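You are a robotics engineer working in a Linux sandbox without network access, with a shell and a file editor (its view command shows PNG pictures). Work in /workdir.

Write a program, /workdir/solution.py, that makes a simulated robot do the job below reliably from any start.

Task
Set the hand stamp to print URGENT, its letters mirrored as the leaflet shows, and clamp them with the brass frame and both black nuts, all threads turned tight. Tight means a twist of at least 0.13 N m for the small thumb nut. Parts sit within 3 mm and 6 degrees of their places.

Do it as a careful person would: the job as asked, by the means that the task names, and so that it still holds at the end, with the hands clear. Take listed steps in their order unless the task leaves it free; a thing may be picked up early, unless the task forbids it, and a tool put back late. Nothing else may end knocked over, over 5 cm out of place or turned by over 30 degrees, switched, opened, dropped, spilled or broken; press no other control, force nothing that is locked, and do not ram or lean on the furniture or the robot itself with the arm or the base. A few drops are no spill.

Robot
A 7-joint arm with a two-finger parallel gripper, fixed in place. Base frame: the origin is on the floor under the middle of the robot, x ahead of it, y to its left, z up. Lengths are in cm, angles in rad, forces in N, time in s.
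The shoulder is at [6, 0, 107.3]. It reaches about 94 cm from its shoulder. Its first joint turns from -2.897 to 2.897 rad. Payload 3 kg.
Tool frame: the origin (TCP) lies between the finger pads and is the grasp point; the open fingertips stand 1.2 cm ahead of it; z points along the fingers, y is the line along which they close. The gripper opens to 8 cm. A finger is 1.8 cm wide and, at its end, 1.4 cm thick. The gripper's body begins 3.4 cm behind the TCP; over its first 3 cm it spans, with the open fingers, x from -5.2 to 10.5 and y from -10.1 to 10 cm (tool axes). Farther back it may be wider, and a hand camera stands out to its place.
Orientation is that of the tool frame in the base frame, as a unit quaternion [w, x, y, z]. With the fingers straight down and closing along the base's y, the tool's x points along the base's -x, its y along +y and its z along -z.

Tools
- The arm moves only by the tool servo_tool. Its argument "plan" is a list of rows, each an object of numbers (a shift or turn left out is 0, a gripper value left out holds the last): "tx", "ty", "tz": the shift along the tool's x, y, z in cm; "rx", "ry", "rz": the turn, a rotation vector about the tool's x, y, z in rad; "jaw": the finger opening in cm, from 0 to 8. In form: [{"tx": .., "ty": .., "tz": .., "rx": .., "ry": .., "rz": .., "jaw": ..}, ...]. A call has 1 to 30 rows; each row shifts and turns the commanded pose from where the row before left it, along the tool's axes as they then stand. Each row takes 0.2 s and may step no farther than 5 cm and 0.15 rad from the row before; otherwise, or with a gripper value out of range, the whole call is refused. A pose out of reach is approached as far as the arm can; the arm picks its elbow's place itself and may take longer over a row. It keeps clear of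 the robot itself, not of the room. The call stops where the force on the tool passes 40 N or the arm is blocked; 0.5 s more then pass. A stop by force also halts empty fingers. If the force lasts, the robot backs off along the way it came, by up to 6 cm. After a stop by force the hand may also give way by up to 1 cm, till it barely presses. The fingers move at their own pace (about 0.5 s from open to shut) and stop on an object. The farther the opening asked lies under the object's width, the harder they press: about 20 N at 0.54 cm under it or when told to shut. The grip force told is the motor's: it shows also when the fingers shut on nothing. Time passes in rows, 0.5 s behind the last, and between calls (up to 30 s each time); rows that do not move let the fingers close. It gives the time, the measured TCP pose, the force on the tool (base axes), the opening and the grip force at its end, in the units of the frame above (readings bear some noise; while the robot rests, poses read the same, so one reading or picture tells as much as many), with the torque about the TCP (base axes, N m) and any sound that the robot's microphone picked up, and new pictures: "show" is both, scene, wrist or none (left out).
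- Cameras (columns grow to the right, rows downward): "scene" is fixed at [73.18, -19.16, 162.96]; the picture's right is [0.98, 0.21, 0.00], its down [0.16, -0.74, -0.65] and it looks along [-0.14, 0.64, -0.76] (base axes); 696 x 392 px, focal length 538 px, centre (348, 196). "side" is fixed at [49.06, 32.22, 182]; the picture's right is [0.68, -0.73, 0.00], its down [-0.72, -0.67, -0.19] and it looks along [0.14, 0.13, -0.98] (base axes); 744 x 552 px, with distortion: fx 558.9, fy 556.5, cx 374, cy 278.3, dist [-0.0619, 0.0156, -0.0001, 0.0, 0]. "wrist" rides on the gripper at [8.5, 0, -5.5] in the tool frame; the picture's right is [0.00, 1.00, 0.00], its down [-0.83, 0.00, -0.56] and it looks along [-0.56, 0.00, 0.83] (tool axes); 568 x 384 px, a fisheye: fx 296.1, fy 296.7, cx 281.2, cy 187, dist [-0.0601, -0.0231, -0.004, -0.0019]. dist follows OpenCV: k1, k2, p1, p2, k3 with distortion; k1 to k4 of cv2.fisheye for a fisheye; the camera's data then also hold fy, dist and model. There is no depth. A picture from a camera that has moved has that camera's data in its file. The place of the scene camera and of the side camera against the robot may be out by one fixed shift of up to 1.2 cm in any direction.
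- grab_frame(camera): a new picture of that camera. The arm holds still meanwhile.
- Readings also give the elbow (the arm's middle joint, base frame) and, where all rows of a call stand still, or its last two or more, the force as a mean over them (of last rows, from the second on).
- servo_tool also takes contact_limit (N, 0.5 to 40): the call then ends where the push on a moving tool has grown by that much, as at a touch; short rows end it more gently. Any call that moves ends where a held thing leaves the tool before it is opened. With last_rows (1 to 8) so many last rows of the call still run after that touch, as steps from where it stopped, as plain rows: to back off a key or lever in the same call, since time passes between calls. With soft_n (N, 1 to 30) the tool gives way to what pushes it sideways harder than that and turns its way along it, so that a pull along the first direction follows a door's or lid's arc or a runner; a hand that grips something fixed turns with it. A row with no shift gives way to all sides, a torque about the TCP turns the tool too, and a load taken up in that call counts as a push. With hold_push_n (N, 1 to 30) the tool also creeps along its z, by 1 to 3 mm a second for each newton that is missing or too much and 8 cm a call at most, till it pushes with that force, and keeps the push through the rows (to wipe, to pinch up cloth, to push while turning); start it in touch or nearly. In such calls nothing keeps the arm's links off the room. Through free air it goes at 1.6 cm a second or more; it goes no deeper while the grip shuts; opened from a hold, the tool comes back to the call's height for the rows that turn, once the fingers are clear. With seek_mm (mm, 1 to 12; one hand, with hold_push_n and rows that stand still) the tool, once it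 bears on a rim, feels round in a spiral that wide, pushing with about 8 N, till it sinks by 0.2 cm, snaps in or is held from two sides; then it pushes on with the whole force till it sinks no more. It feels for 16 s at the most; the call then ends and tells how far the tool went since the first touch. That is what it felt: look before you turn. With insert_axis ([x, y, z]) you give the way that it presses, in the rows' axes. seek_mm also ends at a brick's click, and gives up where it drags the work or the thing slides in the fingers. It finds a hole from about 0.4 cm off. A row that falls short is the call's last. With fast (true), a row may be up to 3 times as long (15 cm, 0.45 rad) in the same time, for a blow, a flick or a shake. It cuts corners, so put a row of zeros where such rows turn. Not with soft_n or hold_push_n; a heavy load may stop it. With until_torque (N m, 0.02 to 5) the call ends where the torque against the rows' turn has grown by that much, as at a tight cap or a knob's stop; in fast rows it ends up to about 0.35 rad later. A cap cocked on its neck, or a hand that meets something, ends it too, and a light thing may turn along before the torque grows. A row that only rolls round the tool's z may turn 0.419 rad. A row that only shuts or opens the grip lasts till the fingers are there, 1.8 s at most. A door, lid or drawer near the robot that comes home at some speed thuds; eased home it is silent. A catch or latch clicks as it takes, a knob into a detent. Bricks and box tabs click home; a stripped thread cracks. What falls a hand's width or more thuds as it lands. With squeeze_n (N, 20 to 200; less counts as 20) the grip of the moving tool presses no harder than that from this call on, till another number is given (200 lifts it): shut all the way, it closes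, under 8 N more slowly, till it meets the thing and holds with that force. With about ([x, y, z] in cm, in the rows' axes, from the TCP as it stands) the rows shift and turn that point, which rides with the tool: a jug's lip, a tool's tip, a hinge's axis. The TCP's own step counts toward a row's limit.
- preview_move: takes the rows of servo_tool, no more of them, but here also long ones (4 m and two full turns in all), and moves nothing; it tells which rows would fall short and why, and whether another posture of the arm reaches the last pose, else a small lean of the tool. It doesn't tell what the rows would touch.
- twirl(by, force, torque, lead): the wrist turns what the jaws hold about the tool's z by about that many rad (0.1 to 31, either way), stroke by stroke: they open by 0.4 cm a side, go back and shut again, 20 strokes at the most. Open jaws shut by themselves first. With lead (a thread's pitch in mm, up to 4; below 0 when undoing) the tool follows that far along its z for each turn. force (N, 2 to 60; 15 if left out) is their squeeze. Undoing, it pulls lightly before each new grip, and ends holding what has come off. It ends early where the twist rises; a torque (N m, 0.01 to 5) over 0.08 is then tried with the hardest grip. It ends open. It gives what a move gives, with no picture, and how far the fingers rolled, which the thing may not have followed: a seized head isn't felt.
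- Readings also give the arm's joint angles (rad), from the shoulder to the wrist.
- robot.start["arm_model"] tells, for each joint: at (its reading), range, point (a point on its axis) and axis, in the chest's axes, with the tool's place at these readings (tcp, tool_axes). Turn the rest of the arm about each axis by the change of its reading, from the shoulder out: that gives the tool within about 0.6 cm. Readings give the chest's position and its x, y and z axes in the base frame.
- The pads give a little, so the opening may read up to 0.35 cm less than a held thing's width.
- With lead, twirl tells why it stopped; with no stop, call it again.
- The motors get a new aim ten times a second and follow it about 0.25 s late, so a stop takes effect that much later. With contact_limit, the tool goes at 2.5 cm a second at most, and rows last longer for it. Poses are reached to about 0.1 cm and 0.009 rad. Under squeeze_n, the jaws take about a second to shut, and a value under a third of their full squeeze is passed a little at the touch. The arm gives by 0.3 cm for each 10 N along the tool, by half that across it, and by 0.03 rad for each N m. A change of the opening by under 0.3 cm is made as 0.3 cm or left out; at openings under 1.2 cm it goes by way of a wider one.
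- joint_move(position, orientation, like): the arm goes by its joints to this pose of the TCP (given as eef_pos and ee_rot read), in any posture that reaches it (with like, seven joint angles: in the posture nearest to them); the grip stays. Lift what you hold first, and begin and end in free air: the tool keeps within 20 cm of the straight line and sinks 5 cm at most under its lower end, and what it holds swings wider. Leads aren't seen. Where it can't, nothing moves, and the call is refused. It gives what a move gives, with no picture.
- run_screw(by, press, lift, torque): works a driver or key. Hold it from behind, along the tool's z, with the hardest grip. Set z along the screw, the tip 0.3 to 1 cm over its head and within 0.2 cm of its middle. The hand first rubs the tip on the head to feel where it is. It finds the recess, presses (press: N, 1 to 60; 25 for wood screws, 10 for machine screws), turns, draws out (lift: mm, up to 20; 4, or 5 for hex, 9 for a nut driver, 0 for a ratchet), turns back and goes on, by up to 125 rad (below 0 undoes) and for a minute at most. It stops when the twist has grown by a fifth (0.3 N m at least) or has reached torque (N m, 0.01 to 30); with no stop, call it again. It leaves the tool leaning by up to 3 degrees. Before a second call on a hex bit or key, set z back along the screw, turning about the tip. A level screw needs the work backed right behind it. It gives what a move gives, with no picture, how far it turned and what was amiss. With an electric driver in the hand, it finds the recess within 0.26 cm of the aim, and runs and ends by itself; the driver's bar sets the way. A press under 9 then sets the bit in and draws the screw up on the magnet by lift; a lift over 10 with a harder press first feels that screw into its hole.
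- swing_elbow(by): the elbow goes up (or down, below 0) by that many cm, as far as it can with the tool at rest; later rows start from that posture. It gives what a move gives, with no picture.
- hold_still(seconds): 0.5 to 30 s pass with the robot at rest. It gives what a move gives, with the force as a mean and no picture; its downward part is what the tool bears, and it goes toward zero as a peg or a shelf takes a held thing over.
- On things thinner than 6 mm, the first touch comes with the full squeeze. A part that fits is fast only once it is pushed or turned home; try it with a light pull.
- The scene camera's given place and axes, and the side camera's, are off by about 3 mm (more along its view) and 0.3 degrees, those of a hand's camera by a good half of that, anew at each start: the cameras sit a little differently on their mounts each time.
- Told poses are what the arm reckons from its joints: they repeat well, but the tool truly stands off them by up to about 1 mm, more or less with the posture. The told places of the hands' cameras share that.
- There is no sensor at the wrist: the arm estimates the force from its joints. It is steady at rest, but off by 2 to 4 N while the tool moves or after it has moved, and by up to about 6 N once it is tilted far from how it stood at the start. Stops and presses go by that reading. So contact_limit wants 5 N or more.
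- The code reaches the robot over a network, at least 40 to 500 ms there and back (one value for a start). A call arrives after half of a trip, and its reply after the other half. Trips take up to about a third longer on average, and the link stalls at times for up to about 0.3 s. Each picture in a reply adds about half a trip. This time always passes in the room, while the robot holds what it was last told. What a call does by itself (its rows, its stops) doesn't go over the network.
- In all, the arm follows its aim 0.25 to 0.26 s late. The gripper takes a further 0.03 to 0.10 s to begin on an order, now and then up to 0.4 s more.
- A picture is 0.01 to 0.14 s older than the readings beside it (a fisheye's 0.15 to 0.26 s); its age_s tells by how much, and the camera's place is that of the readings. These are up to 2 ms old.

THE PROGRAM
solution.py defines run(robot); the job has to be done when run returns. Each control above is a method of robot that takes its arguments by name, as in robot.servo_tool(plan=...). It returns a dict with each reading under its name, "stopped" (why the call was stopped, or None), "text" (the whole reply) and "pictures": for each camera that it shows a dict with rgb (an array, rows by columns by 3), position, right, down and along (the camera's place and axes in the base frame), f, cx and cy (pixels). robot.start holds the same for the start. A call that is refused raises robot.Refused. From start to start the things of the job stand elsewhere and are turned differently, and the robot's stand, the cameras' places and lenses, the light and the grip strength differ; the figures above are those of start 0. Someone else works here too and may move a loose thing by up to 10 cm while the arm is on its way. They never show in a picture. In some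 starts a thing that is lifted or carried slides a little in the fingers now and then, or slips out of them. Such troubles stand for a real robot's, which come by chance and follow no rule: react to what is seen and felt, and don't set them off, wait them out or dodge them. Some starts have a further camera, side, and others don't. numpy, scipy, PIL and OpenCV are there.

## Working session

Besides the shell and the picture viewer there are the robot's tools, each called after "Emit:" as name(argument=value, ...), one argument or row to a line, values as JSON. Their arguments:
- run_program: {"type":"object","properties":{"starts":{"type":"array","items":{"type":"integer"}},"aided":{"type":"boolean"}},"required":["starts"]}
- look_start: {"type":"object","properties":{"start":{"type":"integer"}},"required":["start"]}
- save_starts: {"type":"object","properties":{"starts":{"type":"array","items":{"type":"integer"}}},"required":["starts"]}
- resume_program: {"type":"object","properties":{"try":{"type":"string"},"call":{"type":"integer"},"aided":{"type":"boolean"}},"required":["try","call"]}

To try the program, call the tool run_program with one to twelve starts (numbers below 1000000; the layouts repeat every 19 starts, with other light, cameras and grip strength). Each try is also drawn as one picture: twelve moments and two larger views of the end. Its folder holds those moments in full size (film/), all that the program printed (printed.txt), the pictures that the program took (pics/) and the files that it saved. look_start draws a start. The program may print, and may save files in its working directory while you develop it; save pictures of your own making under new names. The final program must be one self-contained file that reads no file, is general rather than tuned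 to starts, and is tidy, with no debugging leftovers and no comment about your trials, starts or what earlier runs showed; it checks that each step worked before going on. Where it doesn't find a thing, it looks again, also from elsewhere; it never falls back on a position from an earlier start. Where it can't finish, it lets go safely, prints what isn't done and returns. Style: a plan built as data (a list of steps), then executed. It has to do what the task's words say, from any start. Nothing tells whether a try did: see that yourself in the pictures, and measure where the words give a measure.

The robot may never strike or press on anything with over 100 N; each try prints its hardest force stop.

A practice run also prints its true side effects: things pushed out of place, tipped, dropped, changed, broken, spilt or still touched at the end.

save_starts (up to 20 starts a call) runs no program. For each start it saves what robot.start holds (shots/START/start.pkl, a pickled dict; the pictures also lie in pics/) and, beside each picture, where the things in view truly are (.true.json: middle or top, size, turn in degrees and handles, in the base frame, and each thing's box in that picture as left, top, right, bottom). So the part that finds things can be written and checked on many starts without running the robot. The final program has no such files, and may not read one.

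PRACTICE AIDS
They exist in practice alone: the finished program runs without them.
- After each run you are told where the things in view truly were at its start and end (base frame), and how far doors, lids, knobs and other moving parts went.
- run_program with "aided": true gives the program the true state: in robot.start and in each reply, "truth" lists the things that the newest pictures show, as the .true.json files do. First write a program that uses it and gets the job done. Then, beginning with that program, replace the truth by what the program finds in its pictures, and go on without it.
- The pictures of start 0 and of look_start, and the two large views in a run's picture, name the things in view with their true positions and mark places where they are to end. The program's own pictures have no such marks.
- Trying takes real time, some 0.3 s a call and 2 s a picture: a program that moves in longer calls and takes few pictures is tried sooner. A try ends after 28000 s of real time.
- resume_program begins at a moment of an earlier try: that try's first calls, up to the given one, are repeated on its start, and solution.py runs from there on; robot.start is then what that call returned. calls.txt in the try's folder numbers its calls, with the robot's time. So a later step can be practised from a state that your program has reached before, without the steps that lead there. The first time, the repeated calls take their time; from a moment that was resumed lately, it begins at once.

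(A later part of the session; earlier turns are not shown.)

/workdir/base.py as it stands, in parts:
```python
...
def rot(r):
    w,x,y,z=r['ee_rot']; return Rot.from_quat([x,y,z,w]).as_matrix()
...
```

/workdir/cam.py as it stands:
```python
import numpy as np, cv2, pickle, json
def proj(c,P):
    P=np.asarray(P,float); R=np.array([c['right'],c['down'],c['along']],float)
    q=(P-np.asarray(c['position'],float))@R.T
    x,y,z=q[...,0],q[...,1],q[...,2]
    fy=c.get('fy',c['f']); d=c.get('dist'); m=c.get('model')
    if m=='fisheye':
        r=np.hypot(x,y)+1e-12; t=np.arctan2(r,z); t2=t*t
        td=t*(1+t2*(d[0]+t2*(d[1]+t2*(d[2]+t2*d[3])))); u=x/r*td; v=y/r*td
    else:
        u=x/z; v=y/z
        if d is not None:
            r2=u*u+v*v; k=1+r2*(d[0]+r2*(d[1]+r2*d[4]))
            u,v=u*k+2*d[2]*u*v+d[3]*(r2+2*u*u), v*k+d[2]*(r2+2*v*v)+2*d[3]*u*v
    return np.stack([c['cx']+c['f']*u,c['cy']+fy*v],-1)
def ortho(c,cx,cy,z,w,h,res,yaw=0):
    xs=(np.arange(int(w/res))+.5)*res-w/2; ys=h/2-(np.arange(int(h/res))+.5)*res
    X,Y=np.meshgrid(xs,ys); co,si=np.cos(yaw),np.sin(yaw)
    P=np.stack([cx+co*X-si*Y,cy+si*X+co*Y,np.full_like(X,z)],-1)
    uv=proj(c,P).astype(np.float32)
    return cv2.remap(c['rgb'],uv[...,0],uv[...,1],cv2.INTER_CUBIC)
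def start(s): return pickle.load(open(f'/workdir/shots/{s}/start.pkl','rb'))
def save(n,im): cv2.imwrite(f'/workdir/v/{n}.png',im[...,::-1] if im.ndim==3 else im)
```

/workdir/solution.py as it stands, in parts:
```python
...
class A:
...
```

```bash
cd /workdir; python3 - <<'E'
from cam import *
from base import rot
out=[]
for s in (4,8,10,14,16,9):
    st=start(s); c=st['pictures']['scene']; p=np.array(st['eef_pos']); R=rot(st)
    u=proj(c,p+[0,0,6]).astype(int); im=np.pad(c['rgb'],((100,100),(100,100),(0,0)))[u[1]+30:u[1]+170,u[0]+25:u[0]+175]
    im=cv2.resize(im,None,fx=4,fy=4,interpolation=cv2.INTER_CUBIC)
    for q in [(0,0,0),(8.5,0,-5.5),(-5.2,0,-3.4),(-5.2,0,-6.4),(10.5,0,-3.4),(3.15,10,-3.4),(3.15,-10,-3.4),(-3.15,10,-3.4),(-3.15,-10,-3.4)]:
        v=(proj(c,p+R@q)-u+[75,70]+.5)*4; cv2.circle(im,tuple(v.astype(int)),3,(255,0,0) if q[0]>=0 else (0,255,0),-1)
    out.append(im)
save('a',np.vstack([np.hstack(out[:3]),np.hstack(out[3:])]))
E
```

```text
(no output)
```

View /workdir/v/a.png

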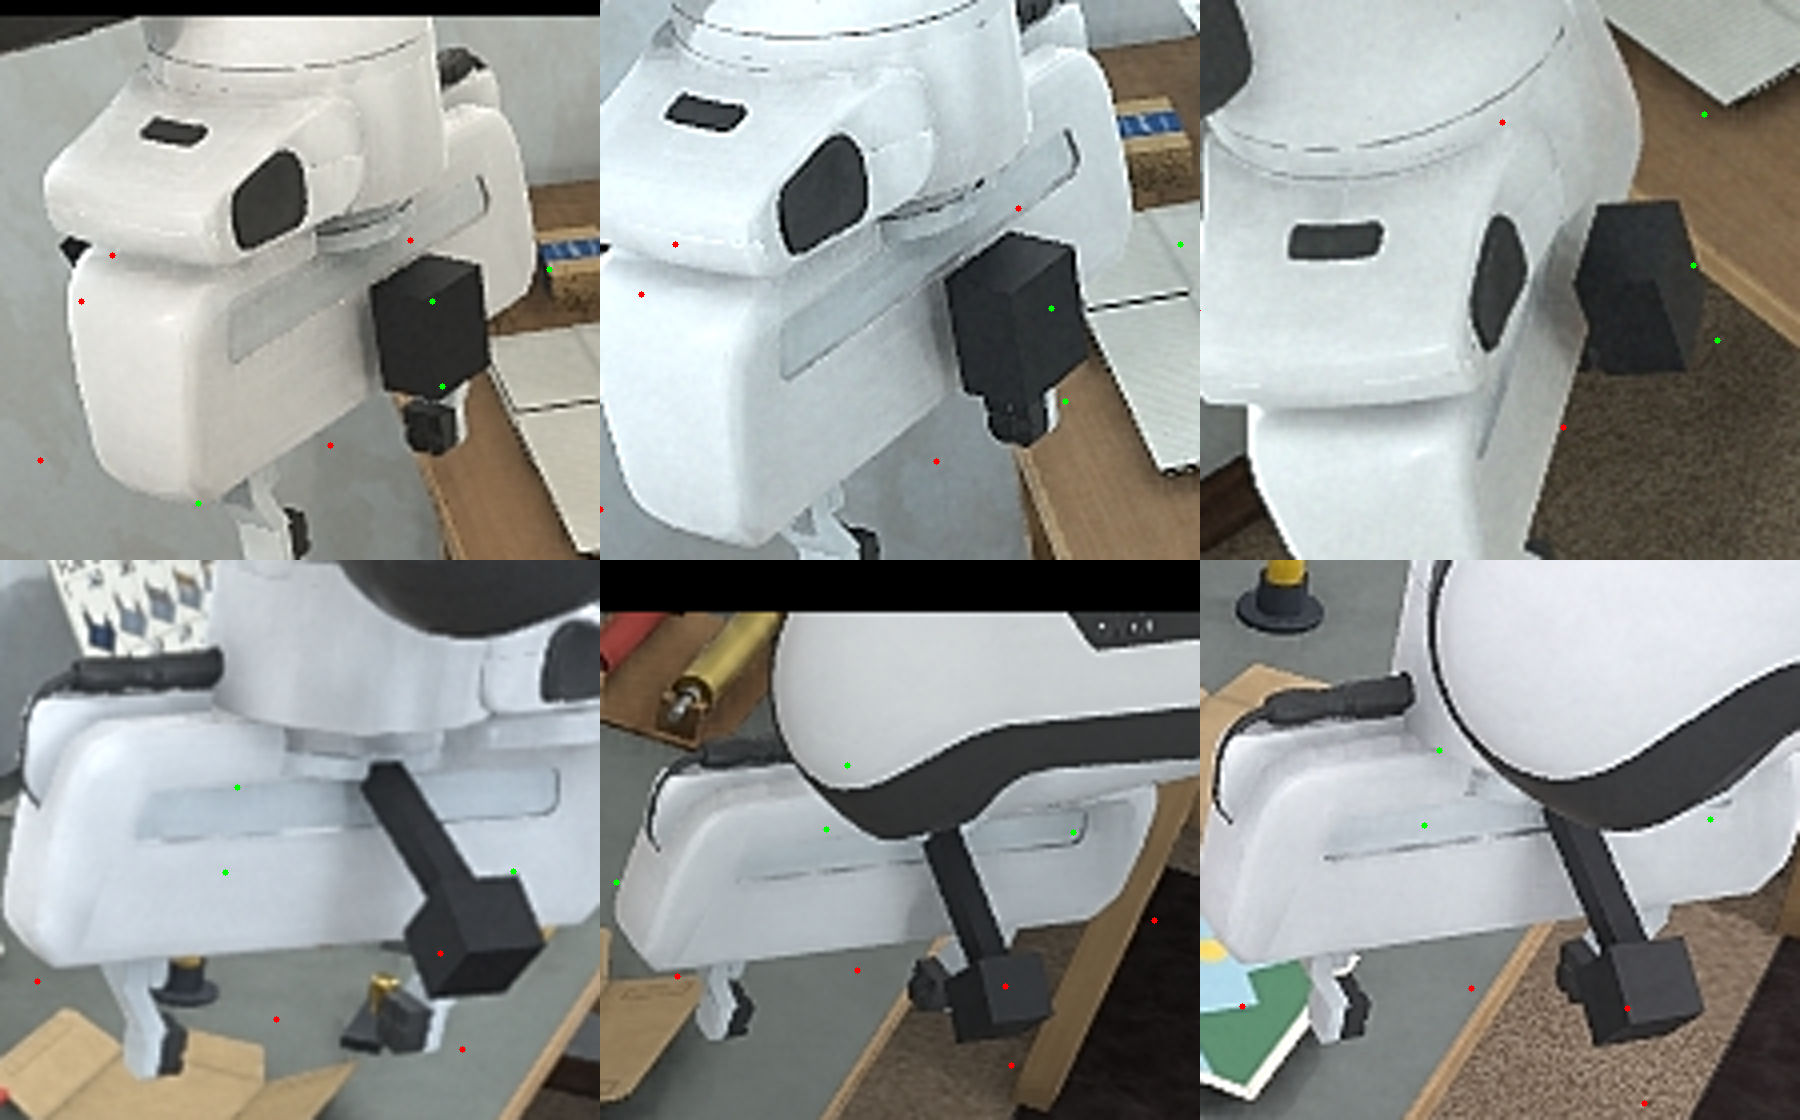

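```bash
mkdir -p /workdir/src; cd /workdir; cat > src/10_geom.py <<'E'
import itertools
from dataclasses import dataclass

import cv2
import numpy as np
from scipy import ndimage
from scipy.spatial.transform import Rotation

DEG = np.pi / 180


class Trouble(Exception):
    """A step did not work out."""


# ---------------------------------------------------------------- poses

def pose(shift=(0, 0, 0), turn=(0, 0, 0)):
    """A 4 x 4 pose from a shift and a rotation vector."""
    T = np.eye(4)
    T[:3, :3] = cv2.Rodrigues(np.array(turn, float))[0]
    T[:3, 3] = shift
    return T


def at(x=0.0, y=0.0, z=0.0, yaw=0.0):
    return pose((x, y, z), (0, 0, yaw))


def inv(T):
    return np.linalg.inv(T)


def put(T, points):
    return np.asarray(points, float) @ T[:3, :3].T + T[:3, 3]


def turn_of(T):
    return Rotation.from_matrix(T[:3, :3]).as_rotvec()


def yaw_of(T):
    return np.arctan2(T[1, 0], T[0, 0])


def tilt_of(T):
    return np.arccos(np.clip(T[2, 2], -1, 1))


def apart(A, B):
    return np.linalg.norm(A[:3, 3] - B[:3, 3])


def level(T, z):
    """The pose set upright at height z."""
    return at(T[0, 3], T[1, 3], z, yaw_of(T))


def wrap(angle):
    return (angle + np.pi) % (2 * np.pi) - np.pi


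class Box:
    """A box, given by its spans along the axes of a pose."""

    def __init__(self, xs, ys, zs, T=np.eye(4)):
        spans = np.array([xs, ys, zs], float)
        self.half = np.abs(spans[:, 1] - spans[:, 0]) / 2
        self.T = T @ pose(spans.mean(1))

    def moved(self, T):
        return Box(*np.outer(self.half, (-1, 1)), T @ self.T)

    def local(self, points):
        return (points - self.T[:3, 3]) @ self.T[:3, :3]

    def distance(self, points):
        out = np.abs(self.local(points)) - self.half
        return np.linalg.norm(np.maximum(out, 0), axis=-1) + np.minimum(out.max(-1), 0)

    def skin(self, step):
        """Points all over the box."""
        axes = [np.linspace(-h, h, int(np.ceil(2 * h / step)) + 1) for h in self.half]
        grid = np.stack(np.meshgrid(*axes), -1).reshape(-1, 3)
        return put(self.T, grid[(np.abs(grid) > self.half - 1e-6).any(1)])

    def hides(self, eye, points):
        """Which points the box hides from the eye."""
        a = self.local(eye)
        d = self.local(points) - a + 1e-9
        t0, t1 = (-self.half - a) / d, (self.half - a) / d
        enter, leave = np.minimum(t0, t1).max(-1), np.maximum(t0, t1).min(-1)
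        return (enter < leave) & (leave > 0) & (enter < 0.995)


# ---------------------------------------------------------------- the hand

TIP = 1.2
DOWN = pose(turn=(0, np.pi, 0))
MOUNT = pose((8.5, 0, -5.5), (0, -0.5976, 0)) @ at(yaw=np.pi / 2)
HAND = [Box((-2.6, 2.6), (-10.1, 10.1), (-11, -3.4)), Box((-5.3, -2.6), (-1.7, 1.7), (-9, -3.9))]
STALK = [Box((2.6, 10.6), (-1.8, 1.8), (-11, -3.9)), Box((-6, 6), (-9, 9), (-24, -11))]


def fingers(gap):
    """The two fingers as boxes in the tool frame."""
    boxes = []
    for side in (-1, 1):
        y = side * (gap / 2 + np.array([0, 1.4, 0.7, 2.1, 2.7]))
        boxes += [Box((-0.9, 0.9), y[[0, 1]], (-0.75, TIP)),
                  Box((-1.0, 1.0), y[[2, 3]], (-1.6, -0.75)),
                  Box((-1.05, 1.05), y[[2, 4]], (-3.4, -1.6))]
    return boxes
E
cat > src/30_arm.py <<'E'


# ---------------------------------------------------------------- the arm

SHOULDER = np.array([6.0, 0.0, 107.3])
STILL = {'tx': 0.0}


def bearing(point):
    return np.arctan2(point[1] - SHOULDER[1], point[0] - SHOULDER[0])


def split(T):
    """A tool pose as place, lean and twist; the twist is counted as the last joint can take it."""
    axis = np.cross([0, 0, -1], T[:3, 2])
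    lean = axis / (np.linalg.norm(axis) + 1e-12) * np.arccos(np.clip(-T[2, 2], -1, 1))
    twist = yaw_of(pose(turn=-lean) @ T @ DOWN)
    middle = bearing(T[:3, 3]) + 45 * DEG
    return np.r_[T[:3, 3], lean[:2], middle + wrap(twist - middle)]


def join(v):
    return pose(v[:3], (v[3], v[4], 0)) @ at(yaw=v[5]) @ DOWN


def between(A, B, step=4.0, turn=0.13):
    """Tool poses from A (left out) to B, a row apart."""
    a, b = split(A), split(B)
    n = max(np.linalg.norm((b - a)[:3]) / step, np.linalg.norm((b - a)[3:]) * 1.1 / turn)
    return [join(a + (b - a) * s) for s in np.linspace(0, 1, int(n) + 2)[1:]]


def rows_through(start, poses):
    rows = []
    for T in poses:
        step = inv(start) @ T
        rows.append(dict(zip(('tx', 'ty', 'tz', 'rx', 'ry', 'rz'), map(float, (*step[:3, 3], *turn_of(step))))))
        start = T
    return rows


class Arm:
    """Moves the tool to poses in the base frame and keeps the newest readings."""

    def __init__(self, robot):
        self.robot = robot
        self.mount = MOUNT
        self.note(robot.start)
        self.aim = self.pose

    def note(self, reply):
        self.reply = reply
        self.pose = pose(reply['eef_pos'], Rotation.from_quat(np.roll(reply['ee_rot'], -1)).as_rotvec())
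        self.gap = reply['finger_gap']
        self.force = np.array(reply.get('mean force', reply['ft_force']), float)
        return reply

    def follow(self, poses, jaw=None, rest=0, **options):
        """Runs through the poses; tells whether it got to the end."""
        poses = list(poses) or [self.aim]
        poses += poses[-1:] * rest
        while poses:
            part, poses = poses[:30], poses[30:]
            rows = rows_through(self.aim, part)
            if jaw is not None:
                rows[0]['jaw'] = float(jaw)
            last = {} if not poses else {'show': 'none'}
            reply = self.note(self.robot.servo_tool(plan=rows, **{**options, **last}))
            self.aim = part[-1]
            if reply['stopped'] or 'out of reach' in reply['text']:
                self.aim = self.pose
                return False
        return True

    def move(self, *poses, step=4.0, **options):
        path = [self.aim]
        for T in poses:
            path += between(path[-1], T, step)
        return self.follow(path[1:], **options)

    def reaches(self, *poses):
        path = [self.aim]
        for T in poses:
            path += between(path[-1], T, 25, 0.9)
        return 'fall short' not in self.robot.preview_move(plan=rows_through(self.aim, path[1:]))['text']
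E
cat > src/dbg.py <<'E'


import pickle as _pk
_LOG = []
_note = Arm.note
def _n(self, reply):
    _LOG.append((getattr(self, 'tag', ''), dict(reply)))
    return _note(self, reply)
Arm.note = _n
def dump(): _pk.dump(_LOG, open('log.pkl', 'wb'))
def say(arm, tag=''):
    r = arm.reply; e = inv(arm.aim) @ arm.pose
    extra = [l for l in r['text'].split('\n') if l.split(':')[0] not in ('time_s','eef_pos','ee_rot','ft_force','ft_torque','finger_gap','grasp_force','joint angles','elbow','chest position','chest axes','mean force',"joints allow a turn about the tool's z of")]
    print(tag, 't', r['time_s'], r['eef_pos'], 'e', e[:3, 3].round(2), (turn_of(e) / DEG).round(1), 'F', arm.force, 'M', r['ft_torque'], 'gap', r['finger_gap'], r['grasp_force'], *extra)
E
cat > ex4.py <<'E'
def run(robot):
    a=Arm(robot)
    T={t['name']:t for t in robot.start['truth']}; print(list(T))
    P={'u':(40.2,49.4),'r':(48.9,55.3),'g':(53.8,46.2),'e':(58.4,22.7),'n':(57.1,61),'t':(46.5,45.8),'f':(44.4,38.3),'c':(53.8,39.5),'nut':(48.1,31),'frame':(67.2,26.8)}
    a.move(at(45,30,92,45*DEG)@DOWN)
    for n,c in P.items():
        az=bearing(c)
        ds=(-90,-20,50,120,190) if n not in('n','frame') else (-60,-30,0,30,60)
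        if len(_LOG)%2: ds=ds[::-1]
        for k,d in enumerate(ds):
            tool=at(*c,79.3 if n!='frame' else 84,az+d*DEG)@DOWN@at(-5.5 if n!='frame' else -3)
            up=lambda T:at(z=88-T[2,3])@T
            a.tag=''
            if k==0 or n in 'gcn': a.move(up(a.aim),up(tool),jaw=0)
            a.tag=n
            if not a.move(tool,rest=2,show='wrist',contact_limit=15) : say(a,n); a.move(up(a.aim))
    a.tag=''; a.move(up(a.aim),jaw=8)
    H=at(69.3,43.1,82.2,-45*DEG)
    for yaw,lean in ((0,0),(45,0),(90,0),(90,-25),(135,0),(180,0),(180,25),(180,-25),(270,30),(0,25)):
        a.tag='holder'
        a.move(H@at(0,-3,9,yaw*DEG)@pose(turn=(0,lean*DEG,0))@DOWN,rest=2,show='wrist') or say(a,(yaw,lean))
    dump()
E
cat src/10_geom.py src/30_arm.py src/dbg.py ex4.py > solution.py; python3 -c "
exec(open('solution.py').read()); print(MOUNT.round(3)); T=at(50,40,80,2.5)@pose(turn=(0,.4,0))@DOWN; print(split(T), abs(join(split(T))-T).max())"
```

```text
[[ 0.    -0.827 -0.563  8.5  ]
 [ 1.     0.     0.     0.   ]
 [ 0.    -0.563  0.827 -5.5  ]
 [ 0.     0.     0.     1.   ]]
[50.         40.         80.         -0.23938886 -0.32045745  2.5       ] 9.457989946781709e-13
```

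Emit:
run_program(
  starts=[14],
  aided=true,
)

```text
start 14: the program ran to its end; ended at 329 s after 94 calls; force stops 0; side effects: none; picture: runs/005_start14/film.png
truly, at the start (base frame, cm): letter u block middle [40.2, 49.4, 75.2], turned -45.0 degrees; letter r block middle [48.9, 55.3, 75.2], turned 110.0 degrees; letter g block middle [53.8, 46.2, 75.2], turned 75.0 degrees; letter e block middle [58.4, 22.7, 75.2], turned -180.0 degrees; letter n block middle [57.1, 61.0, 75.2], turned 104.0 degrees; letter t block middle [46.5, 45.8, 75.2], turned -80.0 degrees; brass frame middle [67.2, 26.8, 75.6], turned -49.0 degrees; small thumb nut middle [48.1, 31.0, 74.5], turned -11.0 degrees; small thumb nut middle [67.2, 12.7, 74.5], turned 39.0 degrees; letter f block middle [44.4, 38.3, 75.2], turned -39.0 degrees; letter c block middle [53.8, 39.5, 75.2], turned -49.0 degrees; frame rest middle [67.2, 26.8, 74.7], turned -49.0 degrees; stamp holder middle [69.3, 43.1, 79.5], turned -45.0 degrees
truly, at the end (base frame, cm): letter u block middle [40.2, 49.4, 75.2], turned -45.0 degrees; letter r block middle [48.9, 55.3, 75.2], turned 110.0 degrees; letter g block middle [53.8, 46.2, 75.2], turned 75.0 degrees; letter e block middle [58.4, 22.7, 75.2], turned -180.0 degrees; letter n block middle [57.1, 61.0, 75.2], turned 104.0 degrees; letter t block middle [42.6, 40.7, 75.2], turned -75.0 degrees; brass frame middle [67.2, 26.8, 75.6], turned -49.0 degrees; small thumb nut middle [48.1, 31.0, 74.5], turned -11.0 degrees; small thumb nut middle [67.2, 12.7, 74.5], turned 39.0 degrees; stamp holder middle [69.3, 43.1, 79.5], turned -45.0 degrees; letter c block middle [53.8, 39.5, 75.2], turned -49.0 degrees; frame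 rest middle [67.2, 26.8, 74.7], turned -49.0 degrees; letter f block middle [44.4, 38.3, 75.2], turned -39.0 degrees; stamp leaflet middle [79.5, 65.8, 87.3], turned -36.0 degrees; sender label middle [92.3, 20.4, 80.5], turned 45.0 degrees; green seal middle [95.9, 16.0, 80.6], turned -45.0 degrees
truly, parts that move: white carton right bottom flap turns from 90 (shut) to 0 (open) degrees: -0 at the start, -0 to -0 on the way, -0 at the end; white carton right wall turns from 90 (shut) to 0 (open) degrees: 2 at the start, 2 to 2 on the way, 2 at the end; white carton right top flap turns from 90 (shut) to 0 (open) degrees: -0 at the start, -0 to -0 on the way, -0 at the end; white carton back bottom flap turns from 90 (shut) to 0 (open) degrees: 0 at the start, 0 to 0 on the way, 0 at the end
['letter u block', 'letter r block', 'letter g block', 'letter e block', 'letter n block', 'letter t block', 'brass frame', 'small thumb nut', 'letter f block', 'letter c block', 'frame rest', 'stamp holder']
n t 133.9 [62.11, 58.05, 87.06] e [-0. -0.  0.] [ 0. -0.  0.] F [-1.8 -0.8  1.6] M [0.12, -0.01, 0.05] gap 0.0 25.2 out of reach, approached as far as the arm can: row 1 (row 1: the arm is stretched; short by 2.0 cm and 0.017 rad)
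n t 137.4 [61.93, 58.15, 87.75] e [0. 0. 0.] [-0. -0. -0.] F [-1.8 -1.1  0.5] M [0.12, 0.0, 0.17] gap 0.0 25.1 out of reach, approached as far as the arm can: row 1 (row 1: the arm is stretched; short by 1.8 cm and 0.087 rad)
n t 140.8 [61.61, 58.56, 87.8] e [0. 0. 0.] [0. 0. 0.] F [-2.  -2.2 -0.2] M [0.22, -0.06, 0.13] gap 0.0 24.6 out of reach, approached as far as the arm can: row 1 (row 1: the arm is stretched; short by 1.0 cm and 0.087 rad)
n t 144.4 [60.97, 59.26, 87.49] e [0. 0. 0.] [-0. -0.  0.] F [-1.2 -1.2  2.1] M [0.12, -0.11, 0.09] gap 0.0 25.2 out of reach, approached as far as the arm can: row 1 (row 1: the arm is stretched; short by 0.4 cm and 0.035 rad)
n t 149.2 [58.85, 61.11, 86.64] e [0. 0. 0.] [-0. -0.  0.] F [-0.7 -2.   0.5] M [0.22, 0.04, -0.07] gap 0.0 24.9 out of reach, approached as far as the arm can: row 3 (row 3: the arm is stretched; short by 0.9 cm and 0.122 rad)
```

```bash
cd /workdir; cat > src/20_view.py <<'E'


# ---------------------------------------------------------------- pictures

TONES = {
    'grey': lambda r, g, b: (r + g + b) / 3,
    'blue': lambda r, g, b: b,
    'red': lambda r, g, b: 200 * (r - g) / (r + g + 10),
    'brass': lambda r, g, b: 400 * (g - 0.6 * r - 0.4 * b) / (r + g + 10),
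    'wood': lambda r, g, b: 200 * (r - b) / (r + b + 40),
}


class View:
    """A picture of the hand's fisheye camera, with what hides the scene from it."""

    def __init__(self, picture, eye, blockers=()):
        self.rgb = picture['rgb'].astype(np.float32)
        self.focal = np.array([picture['f'], picture['fy']])
        self.centre = np.array([picture['cx'], picture['cy']])
        self.lens = np.r_[picture['dist'][::-1], 1]
        self.eye = eye
        self.place = eye[:3, 3]
        self.blockers = list(blockers)
        self.tones = {}

    def tone(self, name):
        if name not in self.tones:
            self.tones[name] = TONES[name](*np.moveaxis(self.rgb, 2, 0))
        return self.tones[name]

    def project(self, points):
        q = (points - self.place) @ self.eye[:3, :3]
        r = np.hypot(q[..., 0], q[..., 1]) + 1e-9
        angle = np.minimum(np.arctan2(r, q[..., 2]), 1.3)
        return self.centre + self.focal * q[..., :2] * (angle * np.polyval(self.lens, angle ** 2) / r)[..., None]

    def on_plane(self, pixels, z):
        """Where the pixels' rays meet the level plane at height z."""
        q = (np.asarray(pixels, float) - self.centre) / self.focal
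        r = np.linalg.norm(q, axis=-1, keepdims=True) + 1e-9
        angle = r
        for _ in range(8):
            angle = r / np.polyval(self.lens, np.minimum(angle, 1.3) ** 2)
        rays = np.concatenate([q / r * np.sin(angle), np.cos(angle)], -1) @ self.eye[:3, :3].T
        return self.place + rays * (z - self.place[2]) / np.minimum(rays[..., 2:], -0.05)

    def sees(self, points, margin=4):
        uv = self.project(points)
        seen = (uv > margin).all(-1) & (uv < np.array(self.rgb.shape[1::-1]) - margin).all(-1)
        seen &= np.linalg.norm(uv - self.centre, axis=-1) < 280 - margin
        for box in self.blockers:
            seen &= ~box.hides(self.place, points)
        return seen

    def sample(self, tone, uv):
        return ndimage.map_coordinates(self.tone(tone), [uv[..., 1], uv[..., 0]], order=1, mode='nearest')


def grid(T, half_x, half_y, step):
    """Points on the xy plane of a pose; rows run along its y."""
    x, y = (np.arange(-round(h / step), round(h / step) + 1) * step for h in (half_x, half_y))
    x, y = np.meshgrid(x, y)
    return put(T, np.stack([x, y, 0 * x], -1))


class Outline:
    """Edges of a flat face that stands out in one tone, anticlockwise round it.

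    With a wall, the face is the top of a prism that shows in the same tone all over."""

    def __init__(self, loops, z, tone, sign=1, wall=0.0, step=0.25, trim=0.15, closed=True):
        self.loops = [np.array(loop, float) for loop in loops]
        self.z, self.tone, self.sign, self.wall = z, tone, sign, wall
        points, along = [], []
        for loop in self.loops:
            for a, b in zip(loop, np.roll(loop, -1, 0) if closed else loop[1:]):
                length = np.linalg.norm(b - a)
                count = int(max(length - 2 * trim, 0) / step) + 1
                for s in length / 2 + (np.arange(count) - (count - 1) / 2) * step:
                    points.append([*(a + (b - a) * s / length), z])
                    along.append([*(b - a) / length, 0])
        self.points, self.along = np.array(points), np.array(along)
        self.out = np.cross(self.along, [0, 0, 1])
        if wall:
            self.mask = np.zeros((400, 400), np.uint8)
            cv2.fillPoly(self.mask, [np.int32(np.round(loop * 100 + 200)) for loop in self.loops], 1)

    def covers(self, points, eye):
        """Whether the prism is seen from the eye (own frame) in line with these points."""
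        covered = np.zeros(points.shape[:-1], bool)
        for z in np.linspace(self.z - self.wall, self.z, 4):
            q = eye[:2] + (points - eye)[..., :2] * (z - eye[2]) / (points[..., 2:] - eye[2])
            q = np.clip(np.round(q * 100 + 200), 0, 399).astype(int)
            covered |= self.mask[q[..., 1], q[..., 0]] > 0
        return covered

    def visible(self, eye):
        """The points of the silhouette, seen from the eye (own frame), and which of them count."""
        points = self.points.copy()
        if not self.wall:
            return points, np.full(len(points), eye[2] > self.z)
        points[((eye - points) * self.out).sum(1) > 0, 2] -= self.wall
        clear = ~self.covers(points + 0.03 * self.out, eye) & ~self.covers(points + 0.1 * self.out, eye)
        return points, clear & (eye[2] > self.z)


def rectangle(x, y):
    return [(-x, -y), (x, -y), (x, y), (-x, y)]


def circle(radius, x=0.0, count=24):
    a = np.arange(count) * 2 * np.pi / count
    return np.c_[x + radius * np.cos(a), radius * np.sin(a)] / [1, 1] + np.c_[np.cos(a), np.sin(a)] * radius * (1 / np.cos(np.pi / count) - 1)


def find_edges(view, tone, sign, points, along, out, reach):
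    """For each model point, the steepest fall of the tone across its edge, within reach pixels."""
    uv = view.project(points)
    tangent = view.project(points + 0.01 * along) - uv
    normal = tangent[:, ::-1] * [1, -1] / (np.linalg.norm(tangent, axis=1, keepdims=True) + 1e-12)
    normal *= np.sign(((view.project(points + 0.01 * out) - uv) * normal).sum(1, keepdims=True))
    s = np.arange(-reach - 2, reach + 2.01, 0.25)
    slope = 4 * ndimage.gaussian_filter1d(view.sample(tone, uv[:, None] + s[:, None] * normal[:, None]), 3, order=1)
    slope = -sign * slope if sign else np.abs(slope)
    k = np.argmax((slope * (1 - 0.4 * (s / reach) ** 2))[:, 8:-8], 1) + 8
    i = np.arange(len(k))
    for _ in range(2):
        k = np.clip(k + np.argmax([slope[i, k - 1], slope[i, k] + 1e-6, slope[i, k + 1]], 0) - 1, 7, len(s) - 8)
    a, b, c = slope[i, k - 1], slope[i, k], slope[i, k + 1]
    offset = s[k] + 0.25 * np.clip((a - c) / (2 * (a - 2 * b + c) - 1e-9), -1, 1)
    return uv + offset[:, None] * normal, normal, np.where((b >= a) & (b >= c), b, 0)


def solve(residuals, spread, start=None, rounds=4):
    """Robust least squares on pixel residuals, with each unknown held near 0 by its spread."""
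    spread = np.asarray(spread, float)
    free = np.flatnonzero(spread)
    x = np.zeros(len(spread)) if start is None else start.copy()
    r = residuals(x)
    J = np.array([(residuals(x + 1e-4 * np.eye(len(x))[k]) - r) / 1e-4 for k in free]).T
    for _ in range(rounds):
        weight = 1 / (1 + (r / max(0.3, 1.5 * np.median(np.abs(r)))) ** 2)
        prior = 1 / spread[free] ** 2
        step = np.linalg.solve((J.T * weight) @ J + np.diag(prior), -(J.T * weight) @ r - prior * x[free])
        x[free] += step
        r = r + J @ step
    return x, r


FLAT = (1, 1, 0, 0, 0, 0.3)
RAISED = (1, 1, 0.5, 0, 0, 0.3)
FREE = (1, 1, 0.5, 0.2, 0.2, 0.3)


def fit(outlines, guess, views, spread=FLAT, reaches=(5, 3, 2, 2), floor=4):
    """Moves a model from its guessed pose onto the edges in the views.

    The spread tells how far each of its own six axes may give. Returns the pose and the share of
    the visible edge points that agree with it."""
    x, share = np.zeros(7), 0.0
    T = guess
    for reach in reaches:
        found, expected = [], 0
        for view, line in itertools.product(views, outlines):
            points, ok = line.visible(put(inv(T), view.place))
            ok = ok & view.sees(put(T, points))
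            if not ok.any():
                continue
            expected += ok.sum()
            uv, normal, strength = find_edges(view, line.tone, line.sign, put(T, points[ok]),
                                              line.along[ok] @ T[:3, :3].T, line.out[ok] @ T[:3, :3].T, reach)
            good = strength > floor
            found.append((view, points[ok][good], uv[good], normal[good]))
        if sum(len(f[1]) for f in found) < 10:
            return T, 0.0

        def residuals(x):
            moved = guess @ pose(x[:3], x[3:6])
            return np.concatenate([((v.project(put(moved, p)) - uv) * n).sum(1) for v, p, uv, n in found]) + x[6]

        x, r = solve(residuals, (*spread, 0.3), x)
        T = guess @ pose(x[:3], x[3:6])
        share = (np.abs(r) < 0.8).sum() / expected
    fit.last = (x, r, expected)
    return T, share
E
cat > dev.py <<'E'
import pickle,glob,sys
exec(''.join(open(f).read() for f in sorted(glob.glob('/workdir/src/[0-9]*.py'))))
np.set_printoptions(precision=3,suppress=True,linewidth=170,sign=' ',floatmode='fixed')
def load(run): return pickle.load(open(glob.glob(f'/workdir/runs/{run:03d}_*/log.pkl')[0],'rb'))
def start(s): return pickle.load(open(f'/workdir/shots/{s}/start.pkl','rb'))
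def tool(r): return pose(r['eef_pos'], Rotation.from_quat(np.roll(r['ee_rot'], -1)).as_rotvec())
def view(r,mount=MOUNT):
    T=tool(r); return View(r['pictures']['wrist'],T@mount,[b.moved(T) for b in fingers(r['finger_gap'])+HAND[:1]])
def save(n,im): cv2.imwrite(f'/workdir/v/{n}.png',np.clip(im[...,::-1] if im.ndim==3 else im,0,255).astype(np.uint8))
def ortho(v,T,hx,hy,st):
    uv=v.project(grid(T,hx,hy,st))[::-1].astype(np.float32); return cv2.remap(v.rgb,uv[...,0],uv[...,1],cv2.INTER_CUBIC)
def six(T): return np.r_[T[:3,3],turn_of(T)/DEG]
def tile(ims,cols):
    ims=list(ims)
    while len(ims)%cols: ims.append(ims[0]*0)
    return np.vstack([np.hstack(ims[i:i+cols]) for i in range(0,len(ims),cols)])
E
cat > m5.py <<'E'
from dev import *
from scipy.optimize import least_squares
HO=Outline([rectangle(9.3,1.8)],0,'blue')
def fing(f,g):
    P=[];D=[];O=[]
    for s in (-1,1):
        for z in np.linspace(-.3,.9,12): P.append([f[0]+f[5]*z,s*(g/2+f[1]+f[4]*z),z]); D.append([0,0,1]); O.append([0,s,0])
        for xx in np.linspace(-.6,.6,12): P.append([xx,s*(g/2+f[2]),f[3]]); D.append([1,0,0]); O.append([0,s,0])
    return np.array(P),np.array(D,float),np.array(O,float)
L2,L3,L5=load(2),load(3),load(5)
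sets=[([r for t,r in L2[:8]]+[r for t,r in L3 if t.startswith('lean') or t=='base'],at(58.7,39.65,82.2,-45*DEG),[r for t,r in L2[6:11]]),
      ([r for t,r in L5 if t=='holder' and 'wrist' in r['pictures']],at(69.3,43.1,82.2,-45*DEG),[r for t,r in L5 if t=='holder' and 'wrist' in r['pictures']][:2]+[r for t,r in L5 if t=='u' and 'wrist' in r['pictures']][:2])]
x=np.r_[np.zeros(26),.94,.88,.73,-.7,0,0]
def M(y): return pose(y[:3])@MOUNT@pose(turn=y[3:6])
for reach in (10,5,2,2):
    ms=[]
    for k,(R,H,F) in enumerate(sets):
        y=x[13*k:13*k+13]; T=H@pose(y[6:9],y[9:12])
        for r in R:
            v=view(r,M(y)); ok=v.sees(put(T,HO.points)); uv,n,s=find_edges(v,'blue',1,put(T,HO.points),HO.along@T[:3,:3].T,HO.out@T[:3,:3].T,reach); ok&=s>6
            ms.append((k,0,r,v,uv,n,ok,tool(r)))
        for r in F:
            v=View(r['pictures']['wrist'],M(y)); uv,n,s=find_edges(v,'grey',-1,*fing(x[26:],r['finger_gap']),reach); ms.append((k,1,r,v,uv,n,s>6,np.eye(4)))
    def res(x,parts=False):
        out=[]
        for k,kind,r,v,uv,n,ok,Tt in ms:
            y=x[13*k:13*k+13]; v.eye=Tt@M(y); v.place=v.eye[:3,3]
            P=fing(x[26:],r['finger_gap'])[0] if kind else put(sets[k][1]@pose(y[6:9],y[9:12]),HO.points)
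            out.append((((v.project(P)-uv)*n).sum(1)+(0 if kind else y[12]))[ok]*(2 if kind else 1))
        if parts: return out
        return np.concatenate(out+[x[3:6]/.001,x[16:19]/.001,x[9:11]/.001,x[22:24]/.001])
    s=least_squares(res,x,loss='soft_l1',f_scale=.7); x=s.x
print(x[:13]);print(x[13:26]);print(x[26:]); print(np.array([np.median(abs(o)) for o in res(x,True)]))
D=[]
for st in range(19):
    c=start(st)['pictures']['wrist']; d=np.zeros(6); P=fing(x[26:],8)
    for reach in (12,6,2,2):
        uv,n,w=find_edges(View(c,M(d)),'grey',-1,*P,reach)
        d,r=solve(lambda d:((View(c,M(d)).project(P[0])-uv)*n).sum(1)[w>5],[1,1,1,.003,.003,.003],d)
    D.append(np.r_[d[:3],d[3:]/DEG,np.median(abs(r))])
print(np.mean(D,0),np.std(D,0)); print(D[18],D[14])
E
python3 m5.py
```

```text
[ 0.066  0.240 -0.183 -0.001 -0.004  0.007 -0.000 -0.050 -0.062  0.001  0.001 -0.004  0.229]
[-0.242  0.003  0.179  0.000  0.003  0.001  0.004  0.023 -0.104  0.000 -0.001 -0.003  0.285]
[ 1.077  0.808  0.673 -0.723 -0.006 -0.018]
[ 0.175  0.203  0.226  0.164  0.300  0.098  0.128  0.118  0.180  0.265  0.313  0.127  0.140  0.288  0.327  0.669  3.483  2.346  0.184  0.097  0.146  0.069  0.444  0.250
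  0.268  0.257  0.272  0.167  0.294  0.312  0.229  0.211]
[ 0.037  0.043 -0.061 -0.002  0.007  0.011  0.095] [ 0.172  0.105  0.194  0.002  0.020  0.040  0.030]
[ 0.067  0.162 -0.215 -0.002  0.033  0.066  0.113] [-0.254  0.025  0.194 -0.001  0.012  0.013  0.102]
```

```bash
cd /workdir; sed -i 's/\[r for t,r in L2\[6:11\]\]/[r for t,r in L2[4:8]]/; s/+\[r for t,r in L5 if t==.u. and .wrist. in r\[.pictures.\]\]\[:2\]//; s/x\[3:6\]\/.001,x\[16:19\]\/.001,/x[3:6]\/.0005,x[16:19]\/.0005,(x[26:27]-.95)*300,x[30:32]*[30,300],/' m5.py; python3 m5.py
```

```text
[ 0.074  0.231 -0.199 -0.002 -0.003  0.006  0.002 -0.051 -0.052  0.001  0.001 -0.003  0.247]
[-0.246 -0.008  0.208  0.000  0.003  0.000  0.002  0.022 -0.114  0.000 -0.001 -0.002  0.246]
[ 0.950  0.890  0.984 -0.393 -0.017 -0.000]
[ 0.186  0.200  0.241  0.159  0.316  0.091  0.132  0.123  0.196  0.210  0.264  0.155  0.208  0.245  0.114  0.228  0.237  0.148  0.108  0.162  0.123  0.432  0.229  0.301
  0.226  0.286  0.161  0.270  0.298]
[ 0.035  0.043 -0.051 -0.003  0.008  0.013  0.101] [ 0.175  0.108  0.207  0.003  0.027  0.049  0.035]
[ 0.065  0.165 -0.214 -0.002  0.051  0.096  0.179] [-0.260  0.026  0.218 -0.001  0.007  0.015  0.093]
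```

```bash
cd /workdir; sed -i 's/(x\[26:27\]-.95)\*300,/(x[26:27]-.95)*3000,(x[28:29]-.74)*3000,/' m5.py; python3 m5.py; cat > src/25_calib.py <<'E'


def find_mount(picture):
    """The hand camera's pose in the tool frame, from the borders of the wide open finger pads."""
    points, along, out = [], [], []
    for side, s in itertools.product((-1, 1), np.linspace(-0.6, 0.6, 12)):
        points += [(0.95, side * (4.885 - 0.017 * s), 0.3 + s), (s, side * 4.74, -0.7)]
        along += [(0, 0, 1), (1, 0, 0)]
        out += [(0, side, 0)] * 2
    points, along, out = (np.array(a, float) for a in (points, along, out))

    def view(x):
        return View(picture, pose(x[:3]) @ MOUNT @ pose(turn=x[3:]))

    x = np.zeros(6)
    for reach in (14, 8, 3, 2):
        uv, normal, strength = find_edges(view(x), 'grey', -1, points, along, out, reach)
        good = strength > 4
        if good.sum() < 30:
            return None
        x, r = solve(lambda x: ((view(x).project(points) - uv) * normal).sum(1)[good], [1] * 3 + [0.003] * 3, x)
    return view(x).eye if np.percentile(np.abs(r), 80) < 0.7 else None
E
cat > m6.py <<'E'
from dev import *
L=load(5); M=find_mount(start(14)['pictures']['wrist']); print(six(M@inv(MOUNT)), [s for s in range(19) if find_mount(start(s)['pictures']['wrist']) is None])
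P={'u':(40.2,49.4,-45),'r':(48.9,55.3,110),'g':(53.8,46.2,75),'e':(58.4,22.7,180),'n':(57.1,61,104),'t':(42.6,40.7,-75),'f':(44.4,38.3,-39),'c':(53.8,39.5,-49)}
if __name__=='__main__':
  cols=[]
  for k,(x,y,a) in P.items():
    ims=[ortho(view(r,M),at(x,y,76.4,a*DEG),1.2,1.2,.0125) for t,r in L if t==k and 'wrist' in r['pictures']][:5]
    cols.append(tile(ims+[ims[0]*0]*(5-len(ims)),1))
  save('a',np.hstack(cols))
E
python3 m6.py
```

```text
[ 0.072  0.217 -0.191 -0.001 -0.002  0.005  0.003 -0.050 -0.058  0.001  0.001 -0.002  0.245]
[-0.247 -0.007  0.196  0.000  0.003  0.000  0.002  0.021 -0.106  0.000 -0.001 -0.002  0.251]
[ 0.950  0.889  0.740 -0.643 -0.016 -0.000]
[ 0.178  0.209  0.228  0.158  0.345  0.103  0.138  0.124  0.217  0.222  0.263  0.158  0.188  0.169  0.209  0.423  0.407  0.166  0.105  0.153  0.098  0.435  0.241  0.293
  0.232  0.266  0.157  0.251  0.243]
[ 0.034  0.043 -0.049 -0.001  0.007  0.010  0.091] [ 0.175  0.106  0.197  0.002  0.020  0.043  0.029]
[ 0.063  0.164 -0.205 -0.001  0.031  0.068  0.105] [-0.261  0.025  0.209 -0.001  0.012  0.014  0.101]
[-0.259  0.027  0.152 -0.015 -0.000  0.003] []
```

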